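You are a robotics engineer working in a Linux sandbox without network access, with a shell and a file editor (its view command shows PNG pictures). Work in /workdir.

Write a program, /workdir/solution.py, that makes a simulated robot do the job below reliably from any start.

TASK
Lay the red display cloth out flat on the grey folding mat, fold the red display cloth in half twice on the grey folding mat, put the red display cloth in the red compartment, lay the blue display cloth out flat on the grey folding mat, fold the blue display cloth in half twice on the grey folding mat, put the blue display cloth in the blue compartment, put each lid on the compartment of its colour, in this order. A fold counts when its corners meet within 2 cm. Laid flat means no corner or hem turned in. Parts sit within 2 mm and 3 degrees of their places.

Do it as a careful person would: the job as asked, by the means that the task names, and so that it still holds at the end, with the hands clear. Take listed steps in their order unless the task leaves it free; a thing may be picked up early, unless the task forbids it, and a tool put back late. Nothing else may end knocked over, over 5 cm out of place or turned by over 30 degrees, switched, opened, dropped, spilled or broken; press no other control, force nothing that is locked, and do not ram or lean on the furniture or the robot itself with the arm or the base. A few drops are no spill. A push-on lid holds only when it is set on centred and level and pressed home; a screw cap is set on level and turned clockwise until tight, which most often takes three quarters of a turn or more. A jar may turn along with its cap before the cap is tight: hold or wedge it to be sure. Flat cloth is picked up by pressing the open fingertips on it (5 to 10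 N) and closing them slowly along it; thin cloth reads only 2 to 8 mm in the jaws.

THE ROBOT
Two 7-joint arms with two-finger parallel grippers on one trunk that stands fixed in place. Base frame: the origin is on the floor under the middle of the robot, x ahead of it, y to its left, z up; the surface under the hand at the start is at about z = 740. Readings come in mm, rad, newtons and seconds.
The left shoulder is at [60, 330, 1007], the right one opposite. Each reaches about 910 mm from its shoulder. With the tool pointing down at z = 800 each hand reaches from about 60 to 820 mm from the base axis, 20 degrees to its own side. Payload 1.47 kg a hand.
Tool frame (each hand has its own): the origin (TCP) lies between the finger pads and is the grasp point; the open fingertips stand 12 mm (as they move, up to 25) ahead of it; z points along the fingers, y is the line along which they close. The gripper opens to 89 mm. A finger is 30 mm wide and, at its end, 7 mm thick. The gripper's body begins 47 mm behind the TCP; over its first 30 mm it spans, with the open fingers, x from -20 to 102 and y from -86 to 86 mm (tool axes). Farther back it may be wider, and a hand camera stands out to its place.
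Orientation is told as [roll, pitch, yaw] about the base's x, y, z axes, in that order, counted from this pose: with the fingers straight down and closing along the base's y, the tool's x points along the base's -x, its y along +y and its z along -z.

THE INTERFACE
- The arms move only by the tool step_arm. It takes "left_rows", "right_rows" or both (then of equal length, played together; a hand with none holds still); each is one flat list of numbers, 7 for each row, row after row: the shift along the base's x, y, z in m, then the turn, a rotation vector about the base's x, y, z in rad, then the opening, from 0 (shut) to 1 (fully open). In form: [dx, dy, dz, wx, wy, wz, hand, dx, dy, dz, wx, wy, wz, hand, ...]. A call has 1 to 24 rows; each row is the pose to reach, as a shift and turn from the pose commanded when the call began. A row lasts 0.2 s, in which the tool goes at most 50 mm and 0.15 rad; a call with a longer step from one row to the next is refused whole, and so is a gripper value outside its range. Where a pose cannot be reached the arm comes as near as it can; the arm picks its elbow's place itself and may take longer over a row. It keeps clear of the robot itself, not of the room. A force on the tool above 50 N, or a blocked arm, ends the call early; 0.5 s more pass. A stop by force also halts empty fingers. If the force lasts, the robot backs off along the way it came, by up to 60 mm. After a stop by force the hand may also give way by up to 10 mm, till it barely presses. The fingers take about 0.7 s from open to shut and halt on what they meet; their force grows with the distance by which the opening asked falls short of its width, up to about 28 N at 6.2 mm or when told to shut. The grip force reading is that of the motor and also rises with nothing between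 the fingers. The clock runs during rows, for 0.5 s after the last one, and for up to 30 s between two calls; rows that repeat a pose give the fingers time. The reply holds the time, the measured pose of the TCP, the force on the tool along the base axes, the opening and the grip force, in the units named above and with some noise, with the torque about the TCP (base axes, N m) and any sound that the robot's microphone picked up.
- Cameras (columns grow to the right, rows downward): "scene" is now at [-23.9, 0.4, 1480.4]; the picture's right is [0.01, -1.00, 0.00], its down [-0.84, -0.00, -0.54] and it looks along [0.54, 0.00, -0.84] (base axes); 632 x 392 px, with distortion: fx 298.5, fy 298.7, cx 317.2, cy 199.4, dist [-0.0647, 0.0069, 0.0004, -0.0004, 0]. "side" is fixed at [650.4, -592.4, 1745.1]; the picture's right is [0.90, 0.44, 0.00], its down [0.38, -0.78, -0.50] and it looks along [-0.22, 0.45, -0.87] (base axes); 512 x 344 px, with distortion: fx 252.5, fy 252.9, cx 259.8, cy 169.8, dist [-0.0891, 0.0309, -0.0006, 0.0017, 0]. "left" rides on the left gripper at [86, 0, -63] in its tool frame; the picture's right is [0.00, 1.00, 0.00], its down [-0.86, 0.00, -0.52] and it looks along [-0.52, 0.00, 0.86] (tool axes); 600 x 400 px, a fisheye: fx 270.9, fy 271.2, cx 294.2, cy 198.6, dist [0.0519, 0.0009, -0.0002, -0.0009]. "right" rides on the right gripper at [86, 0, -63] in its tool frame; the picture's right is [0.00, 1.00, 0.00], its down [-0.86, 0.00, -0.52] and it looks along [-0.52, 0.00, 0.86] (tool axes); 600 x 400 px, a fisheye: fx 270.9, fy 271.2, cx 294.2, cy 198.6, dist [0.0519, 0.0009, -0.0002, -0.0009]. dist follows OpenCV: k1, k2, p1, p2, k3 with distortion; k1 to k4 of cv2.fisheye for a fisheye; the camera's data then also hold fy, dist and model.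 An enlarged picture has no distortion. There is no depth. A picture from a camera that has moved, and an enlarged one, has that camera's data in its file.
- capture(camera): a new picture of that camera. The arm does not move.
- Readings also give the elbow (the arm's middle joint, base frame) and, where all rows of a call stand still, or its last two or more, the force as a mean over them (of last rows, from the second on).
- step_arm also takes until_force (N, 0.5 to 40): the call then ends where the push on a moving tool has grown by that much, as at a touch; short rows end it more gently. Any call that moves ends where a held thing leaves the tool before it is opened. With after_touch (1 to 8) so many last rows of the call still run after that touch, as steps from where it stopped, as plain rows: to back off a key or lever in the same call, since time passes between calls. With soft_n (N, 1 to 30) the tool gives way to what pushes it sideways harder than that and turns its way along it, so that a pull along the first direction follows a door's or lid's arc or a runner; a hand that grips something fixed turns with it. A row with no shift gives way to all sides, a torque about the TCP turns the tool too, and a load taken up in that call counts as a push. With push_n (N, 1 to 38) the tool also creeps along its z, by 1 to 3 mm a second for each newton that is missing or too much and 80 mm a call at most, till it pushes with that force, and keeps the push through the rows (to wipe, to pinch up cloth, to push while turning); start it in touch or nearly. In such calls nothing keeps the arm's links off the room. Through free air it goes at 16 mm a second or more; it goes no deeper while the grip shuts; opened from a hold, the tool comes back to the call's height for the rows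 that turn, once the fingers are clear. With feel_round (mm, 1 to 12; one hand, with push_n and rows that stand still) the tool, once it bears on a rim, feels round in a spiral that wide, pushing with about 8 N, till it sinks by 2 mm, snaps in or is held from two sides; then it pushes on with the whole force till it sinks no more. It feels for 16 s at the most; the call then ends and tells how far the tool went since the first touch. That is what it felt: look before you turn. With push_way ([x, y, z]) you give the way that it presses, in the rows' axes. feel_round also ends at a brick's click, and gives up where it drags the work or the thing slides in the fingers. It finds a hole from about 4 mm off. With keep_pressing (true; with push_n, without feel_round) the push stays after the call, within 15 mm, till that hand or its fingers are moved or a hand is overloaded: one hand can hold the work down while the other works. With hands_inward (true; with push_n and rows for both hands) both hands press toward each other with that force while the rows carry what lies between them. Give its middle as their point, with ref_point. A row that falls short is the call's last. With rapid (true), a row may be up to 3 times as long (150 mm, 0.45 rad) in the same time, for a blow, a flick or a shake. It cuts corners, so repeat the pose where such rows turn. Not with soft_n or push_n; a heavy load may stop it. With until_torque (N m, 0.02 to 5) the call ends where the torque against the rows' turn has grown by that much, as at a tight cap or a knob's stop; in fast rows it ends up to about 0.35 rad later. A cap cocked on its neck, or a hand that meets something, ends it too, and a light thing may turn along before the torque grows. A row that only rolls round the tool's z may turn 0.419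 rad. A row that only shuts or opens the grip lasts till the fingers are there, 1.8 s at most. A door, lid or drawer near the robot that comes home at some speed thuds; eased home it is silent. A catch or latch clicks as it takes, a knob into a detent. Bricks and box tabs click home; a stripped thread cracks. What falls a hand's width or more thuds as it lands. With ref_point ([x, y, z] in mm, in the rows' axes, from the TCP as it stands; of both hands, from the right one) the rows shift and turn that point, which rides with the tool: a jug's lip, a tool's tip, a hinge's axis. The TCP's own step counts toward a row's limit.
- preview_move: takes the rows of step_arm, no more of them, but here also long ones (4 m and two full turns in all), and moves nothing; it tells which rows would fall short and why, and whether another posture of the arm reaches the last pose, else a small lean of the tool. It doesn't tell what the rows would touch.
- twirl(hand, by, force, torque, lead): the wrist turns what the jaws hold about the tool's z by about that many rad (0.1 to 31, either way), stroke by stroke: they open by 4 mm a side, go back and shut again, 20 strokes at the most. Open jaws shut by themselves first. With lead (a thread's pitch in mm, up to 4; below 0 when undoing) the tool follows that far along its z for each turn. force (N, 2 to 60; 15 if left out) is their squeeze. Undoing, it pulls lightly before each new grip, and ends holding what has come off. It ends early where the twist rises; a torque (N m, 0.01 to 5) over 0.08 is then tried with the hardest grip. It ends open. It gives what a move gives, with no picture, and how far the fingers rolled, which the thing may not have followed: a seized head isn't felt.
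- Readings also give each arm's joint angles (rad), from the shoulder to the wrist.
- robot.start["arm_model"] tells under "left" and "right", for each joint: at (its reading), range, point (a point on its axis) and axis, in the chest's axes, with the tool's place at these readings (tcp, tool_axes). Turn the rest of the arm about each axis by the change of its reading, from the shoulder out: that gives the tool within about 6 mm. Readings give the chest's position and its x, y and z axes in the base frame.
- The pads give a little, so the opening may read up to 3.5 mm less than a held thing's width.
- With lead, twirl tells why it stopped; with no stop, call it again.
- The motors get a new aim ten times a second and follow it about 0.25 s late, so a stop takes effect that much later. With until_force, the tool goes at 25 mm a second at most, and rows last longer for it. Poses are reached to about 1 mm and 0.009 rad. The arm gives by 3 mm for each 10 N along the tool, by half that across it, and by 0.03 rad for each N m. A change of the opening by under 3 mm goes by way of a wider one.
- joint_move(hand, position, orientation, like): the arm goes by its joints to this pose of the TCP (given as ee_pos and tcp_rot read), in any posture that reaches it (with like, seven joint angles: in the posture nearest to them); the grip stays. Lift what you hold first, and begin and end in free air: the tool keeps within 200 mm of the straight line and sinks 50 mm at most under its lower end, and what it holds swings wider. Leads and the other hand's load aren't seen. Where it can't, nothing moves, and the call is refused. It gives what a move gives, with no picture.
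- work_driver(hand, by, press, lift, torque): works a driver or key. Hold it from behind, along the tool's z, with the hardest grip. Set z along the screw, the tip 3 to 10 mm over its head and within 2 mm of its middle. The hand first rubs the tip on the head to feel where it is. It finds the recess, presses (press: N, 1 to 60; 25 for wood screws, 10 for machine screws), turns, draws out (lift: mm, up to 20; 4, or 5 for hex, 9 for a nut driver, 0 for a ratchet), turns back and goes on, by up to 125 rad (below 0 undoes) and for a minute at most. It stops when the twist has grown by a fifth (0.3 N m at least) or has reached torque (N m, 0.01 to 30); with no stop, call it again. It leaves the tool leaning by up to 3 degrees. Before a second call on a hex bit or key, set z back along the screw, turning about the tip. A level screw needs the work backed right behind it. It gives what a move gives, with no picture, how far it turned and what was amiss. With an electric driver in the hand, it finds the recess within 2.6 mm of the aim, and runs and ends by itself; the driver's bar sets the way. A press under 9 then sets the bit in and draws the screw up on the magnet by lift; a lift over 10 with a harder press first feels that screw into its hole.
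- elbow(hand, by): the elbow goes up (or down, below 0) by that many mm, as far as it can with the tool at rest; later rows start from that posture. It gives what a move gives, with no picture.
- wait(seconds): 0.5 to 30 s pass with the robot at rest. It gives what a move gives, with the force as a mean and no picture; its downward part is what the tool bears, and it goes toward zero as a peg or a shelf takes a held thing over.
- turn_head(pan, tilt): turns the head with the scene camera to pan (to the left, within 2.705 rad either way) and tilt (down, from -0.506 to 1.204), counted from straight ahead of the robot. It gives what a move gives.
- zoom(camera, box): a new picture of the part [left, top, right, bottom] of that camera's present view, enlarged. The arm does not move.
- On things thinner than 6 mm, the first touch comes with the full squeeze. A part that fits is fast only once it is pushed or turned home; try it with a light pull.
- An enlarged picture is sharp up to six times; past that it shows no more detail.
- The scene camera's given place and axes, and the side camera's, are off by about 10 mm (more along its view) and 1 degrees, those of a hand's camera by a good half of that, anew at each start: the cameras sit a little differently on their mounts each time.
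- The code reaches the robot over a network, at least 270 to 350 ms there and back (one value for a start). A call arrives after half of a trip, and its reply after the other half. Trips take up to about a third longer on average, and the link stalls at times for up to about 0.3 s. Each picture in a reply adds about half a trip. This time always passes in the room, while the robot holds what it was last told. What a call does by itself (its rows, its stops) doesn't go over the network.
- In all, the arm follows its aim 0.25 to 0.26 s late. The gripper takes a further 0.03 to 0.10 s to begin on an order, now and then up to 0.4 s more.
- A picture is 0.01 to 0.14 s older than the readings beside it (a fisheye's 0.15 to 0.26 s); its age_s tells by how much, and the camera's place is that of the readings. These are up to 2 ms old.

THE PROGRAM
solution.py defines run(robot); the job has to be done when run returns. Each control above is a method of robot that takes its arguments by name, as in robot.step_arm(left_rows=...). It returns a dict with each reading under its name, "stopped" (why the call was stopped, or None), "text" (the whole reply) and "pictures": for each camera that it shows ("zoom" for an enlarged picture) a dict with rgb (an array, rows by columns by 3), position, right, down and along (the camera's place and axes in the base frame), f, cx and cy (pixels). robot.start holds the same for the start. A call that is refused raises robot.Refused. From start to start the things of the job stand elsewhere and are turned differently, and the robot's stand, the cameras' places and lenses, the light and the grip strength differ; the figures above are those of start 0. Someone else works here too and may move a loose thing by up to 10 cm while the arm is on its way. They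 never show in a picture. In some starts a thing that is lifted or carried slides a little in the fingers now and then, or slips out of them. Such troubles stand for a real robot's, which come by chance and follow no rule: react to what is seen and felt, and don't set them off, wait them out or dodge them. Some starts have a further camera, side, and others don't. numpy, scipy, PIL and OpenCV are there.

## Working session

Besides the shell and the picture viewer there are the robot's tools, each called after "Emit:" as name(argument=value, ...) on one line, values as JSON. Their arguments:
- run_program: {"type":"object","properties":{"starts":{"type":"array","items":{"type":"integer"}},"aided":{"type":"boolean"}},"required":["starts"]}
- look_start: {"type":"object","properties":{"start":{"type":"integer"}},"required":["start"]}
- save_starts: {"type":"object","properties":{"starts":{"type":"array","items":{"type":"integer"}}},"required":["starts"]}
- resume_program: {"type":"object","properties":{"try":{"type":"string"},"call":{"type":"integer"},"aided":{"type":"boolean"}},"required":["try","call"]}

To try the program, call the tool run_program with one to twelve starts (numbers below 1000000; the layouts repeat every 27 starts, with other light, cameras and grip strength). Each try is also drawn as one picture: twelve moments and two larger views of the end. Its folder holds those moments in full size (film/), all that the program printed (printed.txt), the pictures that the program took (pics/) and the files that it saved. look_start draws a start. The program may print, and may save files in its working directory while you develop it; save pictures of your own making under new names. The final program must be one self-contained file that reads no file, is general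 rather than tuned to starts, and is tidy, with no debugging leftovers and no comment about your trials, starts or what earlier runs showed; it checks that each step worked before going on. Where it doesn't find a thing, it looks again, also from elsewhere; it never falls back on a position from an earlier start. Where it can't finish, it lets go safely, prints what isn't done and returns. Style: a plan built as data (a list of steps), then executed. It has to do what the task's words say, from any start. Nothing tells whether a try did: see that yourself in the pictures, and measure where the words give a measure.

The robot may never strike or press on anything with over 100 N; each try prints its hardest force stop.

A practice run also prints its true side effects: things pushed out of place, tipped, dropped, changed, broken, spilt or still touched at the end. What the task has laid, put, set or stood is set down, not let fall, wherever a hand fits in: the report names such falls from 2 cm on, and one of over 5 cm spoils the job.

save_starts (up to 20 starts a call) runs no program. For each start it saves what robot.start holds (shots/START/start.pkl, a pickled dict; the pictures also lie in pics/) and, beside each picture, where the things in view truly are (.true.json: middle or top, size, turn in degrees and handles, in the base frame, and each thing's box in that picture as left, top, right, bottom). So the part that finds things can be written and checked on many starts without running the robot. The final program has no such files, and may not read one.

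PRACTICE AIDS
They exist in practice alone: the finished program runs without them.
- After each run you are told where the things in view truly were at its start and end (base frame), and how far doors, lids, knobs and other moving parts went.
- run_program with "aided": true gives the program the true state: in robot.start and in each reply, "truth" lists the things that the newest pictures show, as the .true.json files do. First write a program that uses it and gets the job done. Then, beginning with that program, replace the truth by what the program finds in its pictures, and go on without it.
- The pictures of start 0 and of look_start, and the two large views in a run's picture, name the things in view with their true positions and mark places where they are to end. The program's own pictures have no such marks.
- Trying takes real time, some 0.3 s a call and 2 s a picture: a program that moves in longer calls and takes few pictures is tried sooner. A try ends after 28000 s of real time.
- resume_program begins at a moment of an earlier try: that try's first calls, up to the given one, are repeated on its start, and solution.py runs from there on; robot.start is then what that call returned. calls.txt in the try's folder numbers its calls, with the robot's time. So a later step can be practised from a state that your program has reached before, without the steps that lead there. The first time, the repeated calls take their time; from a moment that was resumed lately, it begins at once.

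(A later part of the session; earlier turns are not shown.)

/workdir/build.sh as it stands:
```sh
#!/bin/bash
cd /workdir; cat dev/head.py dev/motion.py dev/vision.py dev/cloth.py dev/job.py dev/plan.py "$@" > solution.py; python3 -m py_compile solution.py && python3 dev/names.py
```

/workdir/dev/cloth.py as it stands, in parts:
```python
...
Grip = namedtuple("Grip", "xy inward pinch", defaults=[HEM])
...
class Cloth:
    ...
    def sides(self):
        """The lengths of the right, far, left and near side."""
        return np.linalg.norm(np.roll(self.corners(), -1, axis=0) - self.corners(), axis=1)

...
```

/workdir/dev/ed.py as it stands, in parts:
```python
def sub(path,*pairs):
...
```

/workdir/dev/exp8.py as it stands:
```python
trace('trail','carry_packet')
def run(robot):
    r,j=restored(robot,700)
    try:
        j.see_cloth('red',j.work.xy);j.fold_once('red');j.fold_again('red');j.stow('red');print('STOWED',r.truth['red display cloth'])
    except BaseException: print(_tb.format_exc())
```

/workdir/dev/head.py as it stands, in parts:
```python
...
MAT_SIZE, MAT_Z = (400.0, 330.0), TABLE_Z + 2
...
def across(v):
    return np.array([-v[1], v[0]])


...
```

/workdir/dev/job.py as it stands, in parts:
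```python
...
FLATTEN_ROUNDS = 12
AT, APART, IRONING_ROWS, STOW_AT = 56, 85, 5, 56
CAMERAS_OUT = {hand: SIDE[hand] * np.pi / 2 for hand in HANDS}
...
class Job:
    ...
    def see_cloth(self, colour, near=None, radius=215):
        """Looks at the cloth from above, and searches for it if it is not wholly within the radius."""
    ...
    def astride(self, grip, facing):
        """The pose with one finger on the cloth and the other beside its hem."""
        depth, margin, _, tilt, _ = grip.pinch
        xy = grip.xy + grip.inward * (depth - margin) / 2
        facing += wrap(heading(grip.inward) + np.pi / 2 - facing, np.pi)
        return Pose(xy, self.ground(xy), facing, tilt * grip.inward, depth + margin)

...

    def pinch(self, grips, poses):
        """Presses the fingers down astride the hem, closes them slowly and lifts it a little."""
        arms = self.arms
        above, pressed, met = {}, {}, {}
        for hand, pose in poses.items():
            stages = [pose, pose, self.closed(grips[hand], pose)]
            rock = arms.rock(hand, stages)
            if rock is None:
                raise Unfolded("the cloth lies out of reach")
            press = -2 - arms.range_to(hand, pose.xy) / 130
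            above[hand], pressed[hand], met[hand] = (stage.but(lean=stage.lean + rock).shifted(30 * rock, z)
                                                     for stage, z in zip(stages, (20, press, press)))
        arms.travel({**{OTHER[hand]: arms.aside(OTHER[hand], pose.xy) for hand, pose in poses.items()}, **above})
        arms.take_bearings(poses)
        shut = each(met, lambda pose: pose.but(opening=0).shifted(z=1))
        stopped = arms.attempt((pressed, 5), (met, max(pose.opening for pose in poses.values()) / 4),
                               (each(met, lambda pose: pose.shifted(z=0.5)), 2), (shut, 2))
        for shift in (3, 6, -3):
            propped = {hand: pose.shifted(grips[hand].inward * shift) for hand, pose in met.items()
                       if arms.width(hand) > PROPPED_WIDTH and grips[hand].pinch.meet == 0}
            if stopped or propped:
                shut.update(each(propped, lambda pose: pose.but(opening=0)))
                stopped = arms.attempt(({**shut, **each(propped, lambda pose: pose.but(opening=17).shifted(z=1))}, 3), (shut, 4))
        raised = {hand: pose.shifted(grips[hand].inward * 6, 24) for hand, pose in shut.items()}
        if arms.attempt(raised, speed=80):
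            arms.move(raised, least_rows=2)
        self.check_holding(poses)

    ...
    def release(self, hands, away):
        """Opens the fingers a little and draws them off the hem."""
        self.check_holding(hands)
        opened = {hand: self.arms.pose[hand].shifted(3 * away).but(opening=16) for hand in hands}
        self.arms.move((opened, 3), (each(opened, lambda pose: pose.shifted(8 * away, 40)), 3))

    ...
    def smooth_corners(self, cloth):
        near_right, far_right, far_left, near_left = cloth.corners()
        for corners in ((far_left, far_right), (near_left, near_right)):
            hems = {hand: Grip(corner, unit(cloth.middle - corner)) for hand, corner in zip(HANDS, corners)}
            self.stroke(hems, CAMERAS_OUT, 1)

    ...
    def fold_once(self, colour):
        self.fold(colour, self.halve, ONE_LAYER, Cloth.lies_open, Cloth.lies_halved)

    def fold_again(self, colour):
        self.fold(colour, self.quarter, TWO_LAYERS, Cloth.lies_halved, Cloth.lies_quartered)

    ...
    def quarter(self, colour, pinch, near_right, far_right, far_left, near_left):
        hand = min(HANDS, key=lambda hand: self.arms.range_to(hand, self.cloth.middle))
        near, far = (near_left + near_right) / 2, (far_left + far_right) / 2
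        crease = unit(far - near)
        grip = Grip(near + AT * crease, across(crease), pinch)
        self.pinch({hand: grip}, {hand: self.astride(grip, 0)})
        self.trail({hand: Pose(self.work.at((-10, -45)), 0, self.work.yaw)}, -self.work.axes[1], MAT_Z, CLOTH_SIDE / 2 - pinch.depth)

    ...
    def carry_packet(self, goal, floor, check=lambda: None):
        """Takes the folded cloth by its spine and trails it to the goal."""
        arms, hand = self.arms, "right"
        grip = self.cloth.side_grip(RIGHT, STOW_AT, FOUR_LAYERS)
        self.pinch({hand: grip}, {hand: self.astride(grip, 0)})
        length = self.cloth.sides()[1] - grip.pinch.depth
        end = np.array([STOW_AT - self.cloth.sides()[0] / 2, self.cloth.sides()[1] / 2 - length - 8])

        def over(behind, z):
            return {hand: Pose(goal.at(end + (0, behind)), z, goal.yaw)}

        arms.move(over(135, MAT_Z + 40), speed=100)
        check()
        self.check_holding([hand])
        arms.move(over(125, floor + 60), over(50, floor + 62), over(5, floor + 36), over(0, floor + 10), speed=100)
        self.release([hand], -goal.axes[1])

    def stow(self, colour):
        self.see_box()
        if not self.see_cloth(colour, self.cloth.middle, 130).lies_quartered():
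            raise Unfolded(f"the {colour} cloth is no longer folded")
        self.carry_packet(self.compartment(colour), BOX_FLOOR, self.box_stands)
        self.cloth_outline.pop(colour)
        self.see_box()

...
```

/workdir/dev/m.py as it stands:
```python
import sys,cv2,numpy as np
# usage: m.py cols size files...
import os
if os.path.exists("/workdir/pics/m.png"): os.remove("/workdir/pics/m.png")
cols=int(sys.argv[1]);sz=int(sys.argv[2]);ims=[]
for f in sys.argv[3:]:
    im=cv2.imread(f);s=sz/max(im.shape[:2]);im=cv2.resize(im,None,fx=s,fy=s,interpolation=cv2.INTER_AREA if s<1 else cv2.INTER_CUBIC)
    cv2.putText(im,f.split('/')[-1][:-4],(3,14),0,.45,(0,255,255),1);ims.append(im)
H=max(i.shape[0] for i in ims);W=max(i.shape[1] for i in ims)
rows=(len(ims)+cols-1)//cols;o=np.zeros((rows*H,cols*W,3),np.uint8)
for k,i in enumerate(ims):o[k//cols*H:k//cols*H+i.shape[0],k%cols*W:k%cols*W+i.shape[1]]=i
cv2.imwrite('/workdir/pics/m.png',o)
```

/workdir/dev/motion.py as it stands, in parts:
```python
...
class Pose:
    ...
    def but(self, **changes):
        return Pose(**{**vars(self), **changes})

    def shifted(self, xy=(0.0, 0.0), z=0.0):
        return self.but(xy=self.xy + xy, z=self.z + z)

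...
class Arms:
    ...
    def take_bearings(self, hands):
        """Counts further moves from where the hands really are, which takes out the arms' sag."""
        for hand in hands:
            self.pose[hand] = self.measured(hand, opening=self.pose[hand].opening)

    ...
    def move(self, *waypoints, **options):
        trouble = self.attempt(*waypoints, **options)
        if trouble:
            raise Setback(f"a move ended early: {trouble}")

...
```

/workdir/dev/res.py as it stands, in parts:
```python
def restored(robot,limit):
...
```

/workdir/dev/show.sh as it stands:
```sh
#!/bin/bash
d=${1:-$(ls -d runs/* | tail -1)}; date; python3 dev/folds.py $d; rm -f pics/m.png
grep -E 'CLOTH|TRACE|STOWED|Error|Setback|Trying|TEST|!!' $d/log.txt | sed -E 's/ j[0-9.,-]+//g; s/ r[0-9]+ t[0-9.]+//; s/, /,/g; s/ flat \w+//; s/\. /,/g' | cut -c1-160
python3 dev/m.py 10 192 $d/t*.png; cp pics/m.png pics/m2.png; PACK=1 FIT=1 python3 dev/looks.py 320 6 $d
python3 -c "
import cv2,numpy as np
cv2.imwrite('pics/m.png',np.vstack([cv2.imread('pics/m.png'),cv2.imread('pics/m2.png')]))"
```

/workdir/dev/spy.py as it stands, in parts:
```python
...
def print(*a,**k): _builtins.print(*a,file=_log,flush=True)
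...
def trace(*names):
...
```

```bash
cd /workdir; cat dev/spy.py; cat dev/sum.sh dev/folds.py dev/layers.py dev/looks.py dev/ed.py; nproc; free -g
```

```text
# ---------------- development harness ----------------
import time as _time, pickle as _pickle, os as _os, traceback as _tb, sys as _sys
cv2.setNumThreads(1);np.set_printoptions(precision=2,suppress=True,linewidth=200)
import signal as _signal, threading as _threading, builtins as _builtins
class Watchdog(BaseException): pass
def _alarm(*a): raise Watchdog()
_log=open('log.txt','w')
def print(*a,**k): _builtins.print(*a,file=_log,flush=True)
class Spy:
    def __init__(s,robot,limit=900):
        _signal.signal(_signal.SIGALRM,_alarm);_signal.alarm(limit)
        t=_threading.Timer(limit+90,lambda:_os._exit(3));t.daemon=True;t.start()
        s._r=robot;s.start=robot.start;s.Refused=robot.Refused;s.n=0;s.truth={};s.t0=_time.time();s.last=robot.start;s._truth(robot.start);s.job=None
        try: s.id=int(_os.getcwd().split('start')[-1].split('_')[0])
        except Exception: s.id=0
    def _truth(s,o):
        t=o.get('truth',[])
        if isinstance(t,dict): t=t['things']
        for x in t: s.truth[x['name']]=x
        return t
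    def __getattr__(s,name):
        def f(**k):
            try: o=getattr(s._r,name)(**k);s.n+=1
            except s.Refused as e: print('   REFUSED',name,e);raise
            opts={a:(round(b,2) if isinstance(b,float) else b) for a,b in k.items() if not a.endswith('_rows') and a not in('box','position','orientation','like')}
            fr=_sys._getframe(1);who=[]
            while fr and len(who)<2:
                if isinstance(fr.f_locals.get('self'),Job) and not fr.f_code.co_name.startswith(('<','_')): who.append(fr.f_code.co_name)
                fr=fr.f_back
            who='<'.join(who)
            line='#%d %s %s%s r%.0f t%s'%(s.n,who,'' if name=='step_arm' else name,list(opts.values()) or '',_time.time()-s.t0,o.get('time_s',''))
            if 'left_ee_pos' in o:
                s.last=o
                for h in('left','right'):
                    if h+'_rows' in k or k.get('hand')==h:
                        line+=' | %s n%d %s F%s w%.1f g%.0f j%.1f,%.1f,%.1f,%.1f'%(h[0].upper(),len(k.get(h+'_rows',[]))//7,o[h+'_ee_pos'],[round(x) for x in o[h+'_ft_force']],o[h+'_grip_width'],o[h+'_grasp_force'],o[h+'_joint angles'][2],*o[h+'_joint angles'][4:])
                ex=[l for l in o['text'].split('\n') if not l.startswith(('left_','right_','chest','head','time_s','left joints','right joints'))]
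                if ex: line+=' !! '+' / '.join(ex)
            print(line.replace(', ',','))
            if o.get('pictures'):
                tr=s._truth(o)
                for c,p in o['pictures'].items():
                    cam=k.get('camera','scene');j=s.job
                    cv2.imwrite('p%03d.png'%s.n,p['rgb'][:,:,::-1],[cv2.IMWRITE_PNG_COMPRESSION,1])
                    _pickle.dump(dict(pic={a:b for a,b in p.items() if a!='rgb'},cam=cam,who=who,truth=tr,mount=j and j.eyes.mount[cam],gains=j and j.eyes.gains[cam],mat=j and j.mat and j.mat.numbers(),box=j and j.box and j.box.numbers(),
                                      reading={a:b for a,b in s.last.items() if a not in('pictures','truth','text')}),open('p%03d.pkl'%s.n,'wb'))
            return o
        return f
def _after(cls,name,fn):
    old=getattr(cls,name)
    def _new(self,*a,**k):
        r=old(self,*a,**k)
        try: fn(self,r,*a)
        except Exception: print(_tb.format_exc())
        return r
    setattr(cls,name,_new)
_looks=[]
def _save(): _pickle.dump(_looks,open('looks.pkl','wb'))
def _cl(self,c,colour,*a):
    t=self.robot.truth.get(colour+' display cloth',{});_looks.append(dict(n=self.robot.n,colour=colour,outline=c.outline,truth=t,grips={}));_save()
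    print('   CLOTH',colour,'spread %.2f'%c.spread,'sides',c.sides().round(),'cut',c.corners_cut().round(),'TRUE',t.get('lies_open'),t.get('top_z'),np.array(t.get('own_corners',[]),int).tolist())
_after(Job,'see_cloth',_cl)
_old_pinch=Job.pinch
def _pinch(self,grips,poses,*a,**k):
    if _looks: _looks[-1]['grips']={h:tuple(g[:2]) for h,g in grips.items()};_save()
    try: return _old_pinch(self,grips,poses,*a,**k)
    finally:
        if _looks: _looks[-1]['widths']={h:self.arms.width(h) for h in grips};_save()
Job.pinch=_pinch
def _rel(self,name,key,spot):
    t=self.robot.truth.get(name)
    return (spot.xy.round(1),round(np.degrees(spot.yaw),1)) if not t else ('err',(spot.xy-t[key][:2]).round(1),round(np.degrees(wrap(spot.yaw-np.radians(t['yaw']),np.pi/2)),1))
_after(Eyes,'calibrate',lambda self,r,*a:print('   CAL',*_rel(self,'grey folding mat','top',r[0]),np.round(r[1],2),{c:(m*[1,1,1,1e3,1e3,1e3]).round(1).tolist() for c,m in self.mount.items()}))
_after(Job,'survey',lambda self,r,*a:print('   HEIGHT',self.arms.height_error))
_after(Job,'see_box',lambda self,r,*a:print('   BOX',*_rel(self,'cloth box','centre',self.box)))
_after(Job,'see_lid',lambda self,r,c,*a:print('   LID',*_rel(self,c+' box lid','centre',r)))
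def _lf(self,r,*a):
    t=_spy[0].truth.get(self.colour+' box lid')
    if _sys._getframe(2).f_code.co_name!='find_lid': print('   LIDFIT',r.middle.round(1),'tilt %.1f seen %.2f'%(np.degrees(r.tilt),r.seen),t and ('err',(r.middle-t['centre']+[0,0,4]).round(1),round(float(np.degrees(wrap(r.yaw-np.radians(t['yaw']),np.pi/2))),1),t['tilt']))
_spy=[]
_after(Lid,'fit',_lf)
_after(Job,'__init__',lambda self,r,robot:_spy.append(robot))
_after(Block,'fit',lambda self,r,v,s,*a:_sys._getframe(2).f_code.co_name in('box_stands','see_box') and print('   BOXFIT',(r[0].numbers()-s.numbers()).round(2),round(r[1],2)))
_after(Job,'__init__',lambda self,r,robot:setattr(robot,'job',self))
_old_fc=find_corner
def find_corner(view,colour,near,*a):
    p=_old_fc(view,colour,near,*a);t=_spy[0].truth.get(colour+' display cloth',{})
    print('   CORNER',near.round(),p.round(),'TRUE',np.array(t.get('own_corners',[]),int).tolist());return p
def trace(*names):
    def after(self,res,*a):
        fr=_sys._getframe(1)
        while fr and fr.f_code.co_name not in names: fr=fr.f_back
        if not fr: return
        r=self.robot;h=min(HANDS,key=lambda h:self.pose[h].z);o=r._r.zoom(camera=h,box=[134,50,454,370]);r._truth(o);r.k=vars(r).get('k',0)+1
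        cv2.imwrite('t%03d.png'%r.k,o['pictures']['zoom']['rgb'][:,:,::-1])
        print('   TRACE%d'%r.k,fr.f_code.co_name[:4],*('%s%d,%d,%d w%.1f'%(h[0],*m.xy,m.z-MAT_Z,m.opening) for h in HANDS for m in[self.measured(h)] if m.z<930),'|',*('%d,%d,%d'%(x,y,z-MAT_Z) for x,y,z in r.truth[(_looks[-1]['colour'])+' display cloth']['own_corners']))
    _after(Arms,'play',after)
_run=run
#!/bin/bash
date; for d in "$@"; do echo "$(python3 dev/folds.py $d | sed -E 's/[0-9]+://g; s/F0//g; s/\. /./g') || $(grep -E '^(Trying|Could not|\w*Error|Watchdog|\S*Watchdog)' $d/log.txt | sed -E 's/Trying again: /T:/; s/the cloth is not in the fingers/miss/; s/Could not (\w+) the (\w+)[^:]*/\1 \2/; s/a move ended early: stopped in//' | cut -c1-70 | uniq -c | tr -s ' ' | tr '\n' ';')"; done
import pickle,glob,sys,numpy as np,itertools,re
from scipy.spatial.distance import pdist,squareform
for d in sys.argv[1:]:
    try: L=pickle.load(open(d+'/looks.pkl','rb'))
    except: continue
    out=[]
    for f in sorted(glob.glob(d+'/p*.pkl')):
        o=pickle.load(open(f,'rb'));n=int(f[-7:-4]);l=[x for x in L if x['n']==n]
        if not l: continue
        l=l[0];t=l['truth'];c=np.array(t['own_corners']);D=squareform(pdist(c));who=l.get('who','')
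        pair=min((max(D[0,a],D[b,e]),D[0,a],D[b,e]) for a,b,e in((1,2,3),(2,1,3),(3,1,2)))
        if D.max()<60: out.append('%d:Q%.0f/%.0f%s'%(n,D.max(),pdist(c[:,:2]).max(),l.get('variant','')))
        elif pair[0]<45 and .44<t['lies_open']<.58: out.append('%d:H%.0f,%.0f%s'%(n,*pair[1:],l.get('variant','')))
        elif t['lies_open']>.88: out.append('%d:F%.2f'%(n,t['lies_open']))
        else: out.append('.')
    log=open(d+'/log.txt').read()
    for k,m in re.findall(r"(STOWED|DRAGGED|PINCHED) (.*)",log):
        t=eval(m)
        if k[0]=='P': out.append('| w%s'%t);continue
        c=np.array(t['own_corners']);out.append('%s%.0f/%.0f'%(k[0],pdist(c).max(),pdist(c[:,:2]).max())+(' top%d'%t.get('top_z') if k[0]=='S' else ''))
    print(d.split('start')[-1],' '.join(out))
# per fold: corner offsets of layers 2,3,4 from layer 1 (x,y,z above mat)
import pickle,glob,sys,numpy as np,re,os
from scipy.spatial.distance import pdist
sel={k:[] for k in 'HQS'};out={k:[] for k in 'HQS'}
f=lambda v:'%d,%d,%d'%tuple(v);b=[1,1,0]
for d in sys.argv[2:]:
    try: L=pickle.load(open(d+'/looks.pkl','rb'))
    except: continue
    order=None;stage=0;last={}
    for l in L:
        t=l['truth'];c=np.array(t['own_corners'])-[0,0,742+4*(l.get('variant')=='box')];o=t['lies_open'];p,last=last,l
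        if o>.88: order=[np.argmax(c[:,:2]@v) for v in((1,-1),(-1,-1),(-1,1),(1,1))];stage=1;continue
        if not stage or not p.get('grips'): continue
        c=c[order];tag='%s %s:%d w%s '%(p.get('variant',''),d.split('start')[-1],l['n'],'/'.join('%.1f'%w for w in p.get('widths',{}).values()));Q='%.0f/%.0f'%(pdist(c).max(),pdist(c[:,:2]).max())
        if stage==1: k='H';s='L %s (%d) R %s (%d)'%(f(c[2]-c[3]*b),c[3][2],f(c[1]-c[0]*b),c[0][2]);stage=2 if .44<o<.6 else 0
        else:
            k='QS'[stage>2];s=(q+'>' if stage>2 else '')+Q+' z%d|'%c[0][2]+'|'.join(f(c[i]-c[0]*b) for i in(1,2,3))+(' BOX top%d'%t['top_z'] if l.get('variant')=='box' else '');q=Q
            stage=0 if l.get('variant')=='box' else 2 if o>.44 and stage==2 else 3 if pdist(c).max()<70 else 0
        out[k].append(tag+s);sel[k].append('%s:%d-%d'%(d,l['n'],l['n']))
for k in sys.argv[1]: print('\n'.join(sorted(out[k])))
for k in 'HQS': open('/workdir/pics/sel%s.txt'%k,'w').write(' '.join(sel[k]))
import pickle,json,glob,time,sys,os
exec(''.join(open(f'/workdir/dev/{n}.py').read() for n in('head','motion','vision','cloth')))
# looks.py size cols rundirs...   (run:lo-hi limits the call numbers)
sz,cols=int(sys.argv[1]),int(sys.argv[2]);ims=[]
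def load(f):
    o=pickle.load(open(f,'rb'));p=o['pic'];p['rgb']=np.ascontiguousarray(cv2.imread(f[:-3]+'png')[:,:,::-1]);return o,View(p,o['mount'],o['gains'])
for d in sys.argv[3:]:
    d,_,rng=d.partition(':');lo,hi=map(int,rng.split('-')) if rng else (0,9999)
    if not os.path.exists(d+'/looks.pkl'): continue
    for L in pickle.load(open(d+'/looks.pkl','rb')):
        if not lo<=L['n']<=hi: continue
        o,v=load(d+'/p%03d.pkl'%L['n']);c=(L['outline'].min(0)+L['outline'].max(0))/2;H=max(85,np.ptp(L['outline'],axis=0).max()/2+15) if os.environ.get('FIT') else 185;g=2*H/sz
        k=(np.arange(sz)-sz/2)*g;xy=np.stack([np.tile((c[0]-k)[:,None],(1,sz)),np.tile(c[1]-k,(sz,1))],-1)
        im=cv2.remap(cv2.GaussianBlur(v.picture['rgb'],(0,0),max(.3,g*.4))[:,:,::-1].copy(),v.pixels(lifted(xy,743)).astype(np.float32),None,1)
        P=lambda q:(int(round((c[1]-q[1])/g+sz/2)),int(round((c[0]-q[0])/g+sz/2)))
        for q in L['truth'].get('own_corners',[]): cv2.circle(im,P(q),2,(0,255,0) if q[2]<747 else (255,255,255),-1)
        for h,(q,n,*_) in L['grips'].items():
            cv2.line(im,P(q),P(q+20*n),(0,255,255) if h=='left' else (255,255,0),2)
            if 'widths' in L and h in L['widths']: cv2.putText(im,'%.1f'%L['widths'][h],tuple(np.clip(np.add(P(q+42*n),(-10,4)),(0,24),sz-24).tolist()),0,.4,(255,255,255),1)
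        cv2.putText(im,'%s:%d %.2f/%s %s'%(d.split('start')[-1],L['n'],Cloth(L['outline']).spread,L['truth'].get('lies_open',''),L.get('variant','')),(3,13),0,.45,(0,0,0),1)
        ims.append(im)
    if not os.environ.get('PACK'): ims+=[ims[0]*0]*(-len(ims)%cols)
ims+=[ims[0]*0]*(-len(ims)%cols)
cv2.imwrite('/workdir/pics/m.png',np.vstack([np.hstack(ims[i:i+cols]) for i in range(0,len(ims),cols)]))
def sub(path,*pairs):
    path='/workdir/dev/'+path+'.py';s=open(path).read()
    for a,b in zip(pairs[::2],pairs[1::2]):
        if isinstance(a,tuple):
            assert s.count(a[0])==1,(s.count(a[0]),a[0]);i=s.index(a[0]);j=s.index(a[1],i+1) if a[1] else len(s);s=s[:i]+b+s[j:]
        else:
            assert s.count(a)==1,(s.count(a),a);s=s.replace(a,b)
    open(path,'w').write(s)
2
               total        used        free      shared  buff/cache   available
Mem:               3           0           3           0           0           3
Swap:              0           0           0
```

```bash
cd /workdir; sed -i 's/AT, APART, IRONING_ROWS, STOW_AT = 56, 85, 5, 56/AT, APART, IRONING_ROWS, STOW_AT = 56, 97, 5, 56/' dev/job.py; rm -f pics/m2.png; python3 dev/mock.py; ./build.sh dev/spy.py dev/res.py dev/exp8.py
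```

```text
[600. -36.](440, 86) ok 656
[ 605. -169.](490, -64) ok 716
[469. -36.](640, 86) ok 657
[719. -86.](640, 36) ok 647
[ 669. -169.](590, -64) ok 717
[ 600. -219.](440, -114) ok 721
[ 619. -119.](540, -14) ok 716
```

Emit:
resume_program(try="010_start4", call=141, aided=true)

```text
start 4: the program ran to its end; ended at 497 s after 50 calls; force stops 0; side effects: none; picture: runs/028_start4/film.png
truly, at the start (base frame, mm): red display cloth middle [428.0, 343.0, 761.0], its own corners [[455.0, 323.0, 741.0], [434.0, 263.0, 758.0], [375.0, 241.0, 744.0], [394.0, 419.0, 742.0]], 24% lying open; grey folding mat top [490.0, 86.0, 742.0], turned -90.0 degrees; red compartment top [387.0, -197.0, 746.0], turned -90.0 degrees; blue display cloth middle [621.0, 428.0, 761.0], its own corners [[603.0, 453.0, 742.0], [625.0, 504.0, 753.0], [720.0, 486.0, 741.0], [545.0, 415.0, 741.0]], 22% lying open; blue compartment top [563.0, -197.0, 746.0], turned -90.0 degrees; red box lid middle [598.0, -419.0, 756.0], turned 156.0 degrees; blue box lid middle [378.0, -419.0, 756.0], turned -90.0 degrees; cloth box middle [475.0, -197.0, 762.0], turned -90.0 degrees
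truly, at the end (base frame, mm): red display cloth middle [376.0, -203.0, 753.0], its own corners [[420.0, -129.0, 751.0], [436.0, -152.0, 762.0], [440.0, -151.0, 754.0], [395.0, -140.0, 752.0]], 27% lying open; grey folding mat top [490.0, 86.0, 742.0], turned -90.0 degrees; red compartment top [385.0, -209.0, 746.0], turned -88.0 degrees; blue display cloth middle [621.0, 428.0, 761.0], its own corners [[603.0, 453.0, 742.0], [625.0, 504.0, 753.0], [720.0, 486.0, 741.0], [545.0, 415.0, 741.0]], 22% lying open; blue compartment top [561.0, -202.0, 746.0], turned -88.0 degrees; red box lid middle [598.0, -419.0, 756.0], turned 156.0 degrees; blue box lid middle [378.0, -419.0, 756.0], turned -90.0 degrees; cloth box middle [473.0, -205.0, 762.0], turned -88.0 degrees
```

```bash
cd /workdir; dev/show.sh
```

```text
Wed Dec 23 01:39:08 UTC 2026
4 3:F0.98 14:H18,18 22:Q38/38 26:Q38/38 S46/46 top770
   CLOTH red spread 1.03 sides [253,259,257,256.] cut [10, 3, 9, 1.] TRUE 0.98 754.0 [[340,195,750],[588,199,754],[606,-40,743],[367,-45,753]]
   TRACE1 trai l587,169,126 w1.7 r585,-25,125 w2.3 | 576,199,12 591,187,16 580,-53,19 569,-40,23
   TRACE2 trai l435,169,10 w1.7 r434,-25,10 w2.3 | 543,203,6 545,188,13 544,-54,1 531,-41,1
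   TRACE3 trai l425,169,50 w16.1 r423,-25,49 w16.3 | 543,203,6 545,187,13 544,-54,1 531,-41,1
   CLOTH red spread 0.53 sides [127,261,128,263.] cut [1,4,8,2.] TRUE 0.5 755.0 [[543,203,748],[545,187,755],[546,-52,743],[533,-40,743]]
   TRACE4 trai l469,177,126 w2.2 | 504,178,1 516,201,20 521,166,8 485,161,2
   TRACE5 trai l469,27,11 w2.2 | 505,156,4 517,132,14 523,133,13 488,144,6
   TRACE6 trai l468,16,51 w16.0 | 505,157,4 517,134,13 524,133,13 488,144,6
   CLOTH red spread 0.28 sides [132,141,134,134.] cut [ 3, 2,15, 5.] TRUE 0.27 766.0 [[505,157,746],[517,134,755],[524,133,755],[488,144,748]]
   CLOTH red spread 0.28 sides [132,141,134,135.] cut [ 3, 2,16, 6.] TRUE 0.27 766.0 [[505,157,746],[517,134,755],[524,133,755],[488,144,748]]
   TRACE7 carr r467,24,21 w37.8 | 505,157,4 517,134,13 524,133,13 488,144,6
   TRACE8 carr r471,41,2 w4.9 | 506,159,3 520,134,13 526,134,12 488,147,6
   TRACE9 carr r466,46,18 w3.0 | 502,163,4 516,139,12 524,137,11 484,150,6
   TRACE10 carr r379,-112,40 w3.0 | 419,0,5 433,-27,11 442,-31,10 401,-14,7
   TRACE11 carr r378,-248,12 w3.0 | 420,-130,8 436,-153,20 439,-152,13 395,-140,10
   TRACE12 carr r378,-259,53 w15.6 | 420,-129,9 436,-152,20 440,-151,12 395,-140,10
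STOWED {'name': 'red display cloth','centre': [376.0,-203.0,753.0],'corners': [[309.0,-149.0,758.0],[327.0,-274.0,769.0],[447.0,-265.0,759.0],[420.0,-129.0,751.
```

View /workdir/pics/m.png

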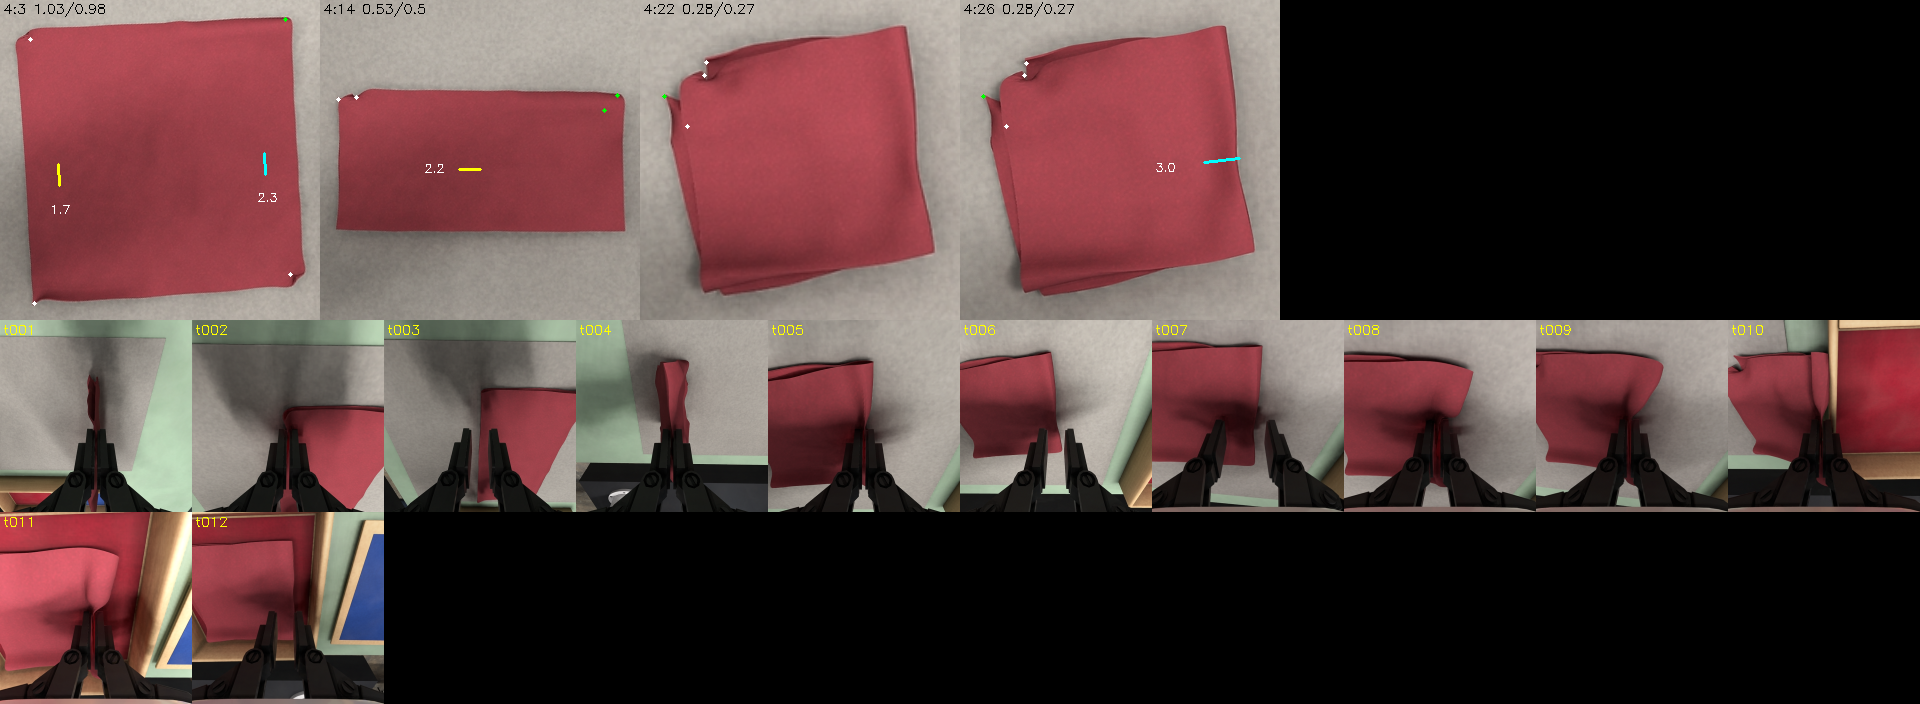

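```bash
cd /workdir/dev; python3 - <<'E'
from ed import sub
sub('job','''    def pinch(self, grips, poses):
        """Presses the fingers down astride the hem, closes them slowly and lifts it a little."""''','''    def pinch(self, grips, poses, lift=24):
        """Presses the fingers down astride the hem, closes them slowly and lifts it a little."""''',
'raised = {hand: pose.shifted(grips[hand].inward * 6, 24) for hand, pose in shut.items()}',
'raised = {hand: pose.shifted(grips[hand].inward * 12 * abs(grips[hand].pinch.meet - 0.5), lift) for hand, pose in shut.items()}',
'''        grip = Grip(near + AT * crease, across(crease), pinch)
        self.pinch({hand: grip}, {hand: self.astride(grip, 0)})
''','''        grip = Grip(near + 8 * crease, across(crease), pinch)
        self.pinch({hand: grip}, {hand: self.astride(grip, 0)}, lift=12)
        self.arms.take_bearings([hand])
        loose = self.arms.pose[hand].but(z=MAT_Z + 5, opening=22)
        self.arms.move(({hand: loose}, 3))
        self.arms.move(({hand: loose.but(xy=(near + far) / 2)}, 4))
        self.arms.move(({hand: loose.but(xy=(near + far) / 2, opening=0)}, 5))
''',
'self.cloth.sides()[1] / 2 - length - 8])','self.cloth.sides()[1] / 2 - length])',
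'''        self.release([hand], -goal.axes[1])''','''        self.release([hand], -0.4 * goal.axes[1])''')
E
cd ..; cat > dev/exp8.py <<'E'
trace('quarter','carry_packet')
def run(robot):
    r,j=restored(robot,700)
    try:
        j.smooth_corners(j.see_cloth('red',j.work.xy));j.see_cloth('red',j.work.xy);j.fold_once('red');j.fold_again('red');j.stow('red');print('STOWED',r.truth['red display cloth'])
    except BaseException: print(_tb.format_exc())
E
python3 dev/mock.py; ./build.sh dev/spy.py dev/res.py dev/exp8.py; grep -E 'pinch<quarter|pinch<halve' runs/028_start4/log.txt | cut -c1-220
```

```text
[600. -36.](440, 86) ok 668
[ 605. -169.](490, -64) ok 728
[469. -36.](640, 86) ok 668
[719. -86.](640, 36) ok 658
[ 669. -169.](590, -64) ok 728
[ 600. -219.](440, -114) ok 733
[ 619. -119.](540, -14) ok 727
#4 pinch<halve  r7 t391.1 | L n10 [469.2,172.7,785.9] F[0,0,1] w38.1 g0 j-0.1,0.1,0.6,1.9 | R n10 [480.6,-20.5,784.8] F[0,0,-1] w37.9 g0 j0.1,-0.1,0.7,2.2
#5 pinch<halve  r36 t405.8 | L n19 [473.4,171.2,768.2] F[-3,1,13] w3.4 g4 j-0.2,0.1,0.5,1.9 | R n19 [482.9,-20.0,768.2] F[-1,-1,10] w4.6 g5 j0.1,-0.1,0.6,2.2
#6 pinch<halve  r40 t407.5 | L n2 [465.8,172.5,786.3] F[0,0,0] w1.7 g27 j-0.2,0.1,0.6,1.9 | R n2 [474.0,-21.9,786.8] F[0,-1,-1] w2.3 g27 j0.1,-0.1,0.7,2.2
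#15 pinch<quarter  r80 t432.1 | L n12 [478.5,73.3,785.7] F[-1,0,0] w37.9 g0 j-0.0,0.0,0.6,0.5 | R n12 [478.5,-326.8,953.1] F[0,0,1] w88.8 g0 j-0.2,-0.0,1.0,1.6
#16 pinch<quarter  r108 t448.7 | L n19 [482.0,70.9,768.8] F[1,0,10] w3.9 g5 j-0.0,0.0,0.6,0.5
#17 pinch<quarter  r111 t450.4 | L n2 [478.5,78.2,787.3] F[-1,0,0] w2.2 g28 j-0.0,0.0,0.6,0.5
```

```bash
cd /workdir/dev; python3 - <<'E'
from ed import sub
sub('job','arms.move(over(135, MAT_Z + 40), speed=100)','arms.move(over(185, MAT_Z + 45), speed=100)','over(125, floor + 60), over(50','over(145, floor + 60), over(50')
E
cd ..; python3 dev/mock.py | tail -1; ./build.sh dev/spy.py dev/res.py dev/exp8.py
```

```text
[ 619. -119.](540, -14) ok 728
```

Emit:
resume_program(try="010_start4", call=141, aided=true)

```text
start 4: the program ran to its end; ended at 440 s after 25 calls; force stops 0; side effects: none; picture: runs/029_start4/film.png
truly, at the start (base frame, mm): red display cloth middle [428.0, 343.0, 761.0], its own corners [[455.0, 323.0, 741.0], [434.0, 263.0, 758.0], [375.0, 241.0, 744.0], [394.0, 419.0, 742.0]], 24% lying open; grey folding mat top [490.0, 86.0, 742.0], turned -90.0 degrees; red compartment top [387.0, -197.0, 746.0], turned -90.0 degrees; blue display cloth middle [621.0, 428.0, 761.0], its own corners [[603.0, 453.0, 742.0], [625.0, 504.0, 753.0], [720.0, 486.0, 741.0], [545.0, 415.0, 741.0]], 22% lying open; blue compartment top [563.0, -197.0, 746.0], turned -90.0 degrees; red box lid middle [598.0, -419.0, 756.0], turned 156.0 degrees; blue box lid middle [378.0, -419.0, 756.0], turned -90.0 degrees; cloth box middle [475.0, -197.0, 762.0], turned -90.0 degrees
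truly, at the end (base frame, mm): red display cloth middle [475.0, 75.0, 746.0], its own corners [[472.0, 209.0, 743.0], [547.0, 190.0, 753.0], [540.0, -57.0, 743.0], [539.0, -37.0, 743.0]], 53% lying open; grey folding mat top [490.0, 86.0, 742.0], turned -90.0 degrees; red compartment top [387.0, -197.0, 746.0], turned -90.0 degrees; blue display cloth middle [621.0, 428.0, 761.0], its own corners [[603.0, 453.0, 742.0], [625.0, 504.0, 753.0], [720.0, 486.0, 741.0], [545.0, 415.0, 741.0]], 22% lying open; blue compartment top [563.0, -197.0, 746.0], turned -90.0 degrees; red box lid middle [598.0, -419.0, 756.0], turned 156.0 degrees; blue box lid middle [378.0, -419.0, 756.0], turned -90.0 degrees; cloth box middle [475.0, -197.0, 762.0], turned -90.0 degrees
```

```bash
cd /workdir; dev/show.sh
```

```text
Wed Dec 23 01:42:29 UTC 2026
4 3:F0.98 11:F0.98 .
   CLOTH red spread 1.03 sides [252,259,256,255.] cut [10, 3, 9, 1.] TRUE 0.98 754.0 [[340,195,750],[588,199,754],[606,-40,743],[367,-45,753]]
   CLOTH red spread 1.04 sides [254,258,257,259.] cut [4,3,3,1.] TRUE 0.98 756.0 [[341,199,748],[595,208,752],[611,-40,743],[364,-51,756]]
   CLOTH red spread 0.55 sides [124,259,147,265.] cut [2,4,4,5.] TRUE 0.53 757.0 [[472,209,743],[547,190,753],[540,-57,743],[539,-37,743]]
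   smooth_corners(j.see_cloth('red',j.work.xy));j.see_cloth('red',j.work.xy);j.fold_once('red');j.fold_again('red');j.stow('red');print('STOWED',r.truth['red di[ WARN:0@0.009] global loadsave.cpp:275 findDecoder imread_('runs/029_start4/t*.png'): can't open/read file: check file path/integrity
Traceback (most recent call last):
  File "/workdir/dev/m.py", line 7, in <module>
    im=cv2.imread(f);s=sz/max(im.shape[:2]);im=cv2.resize(im,None,fx=s,fy=s,interpolation=cv2.INTER_AREA if s<1 else cv2.INTER_CUBIC)
                              ^^^^^^^^
AttributeError: 'NoneType' object has no attribute 'shape'
cp: cannot stat 'pics/m.png': No such file or directory
```

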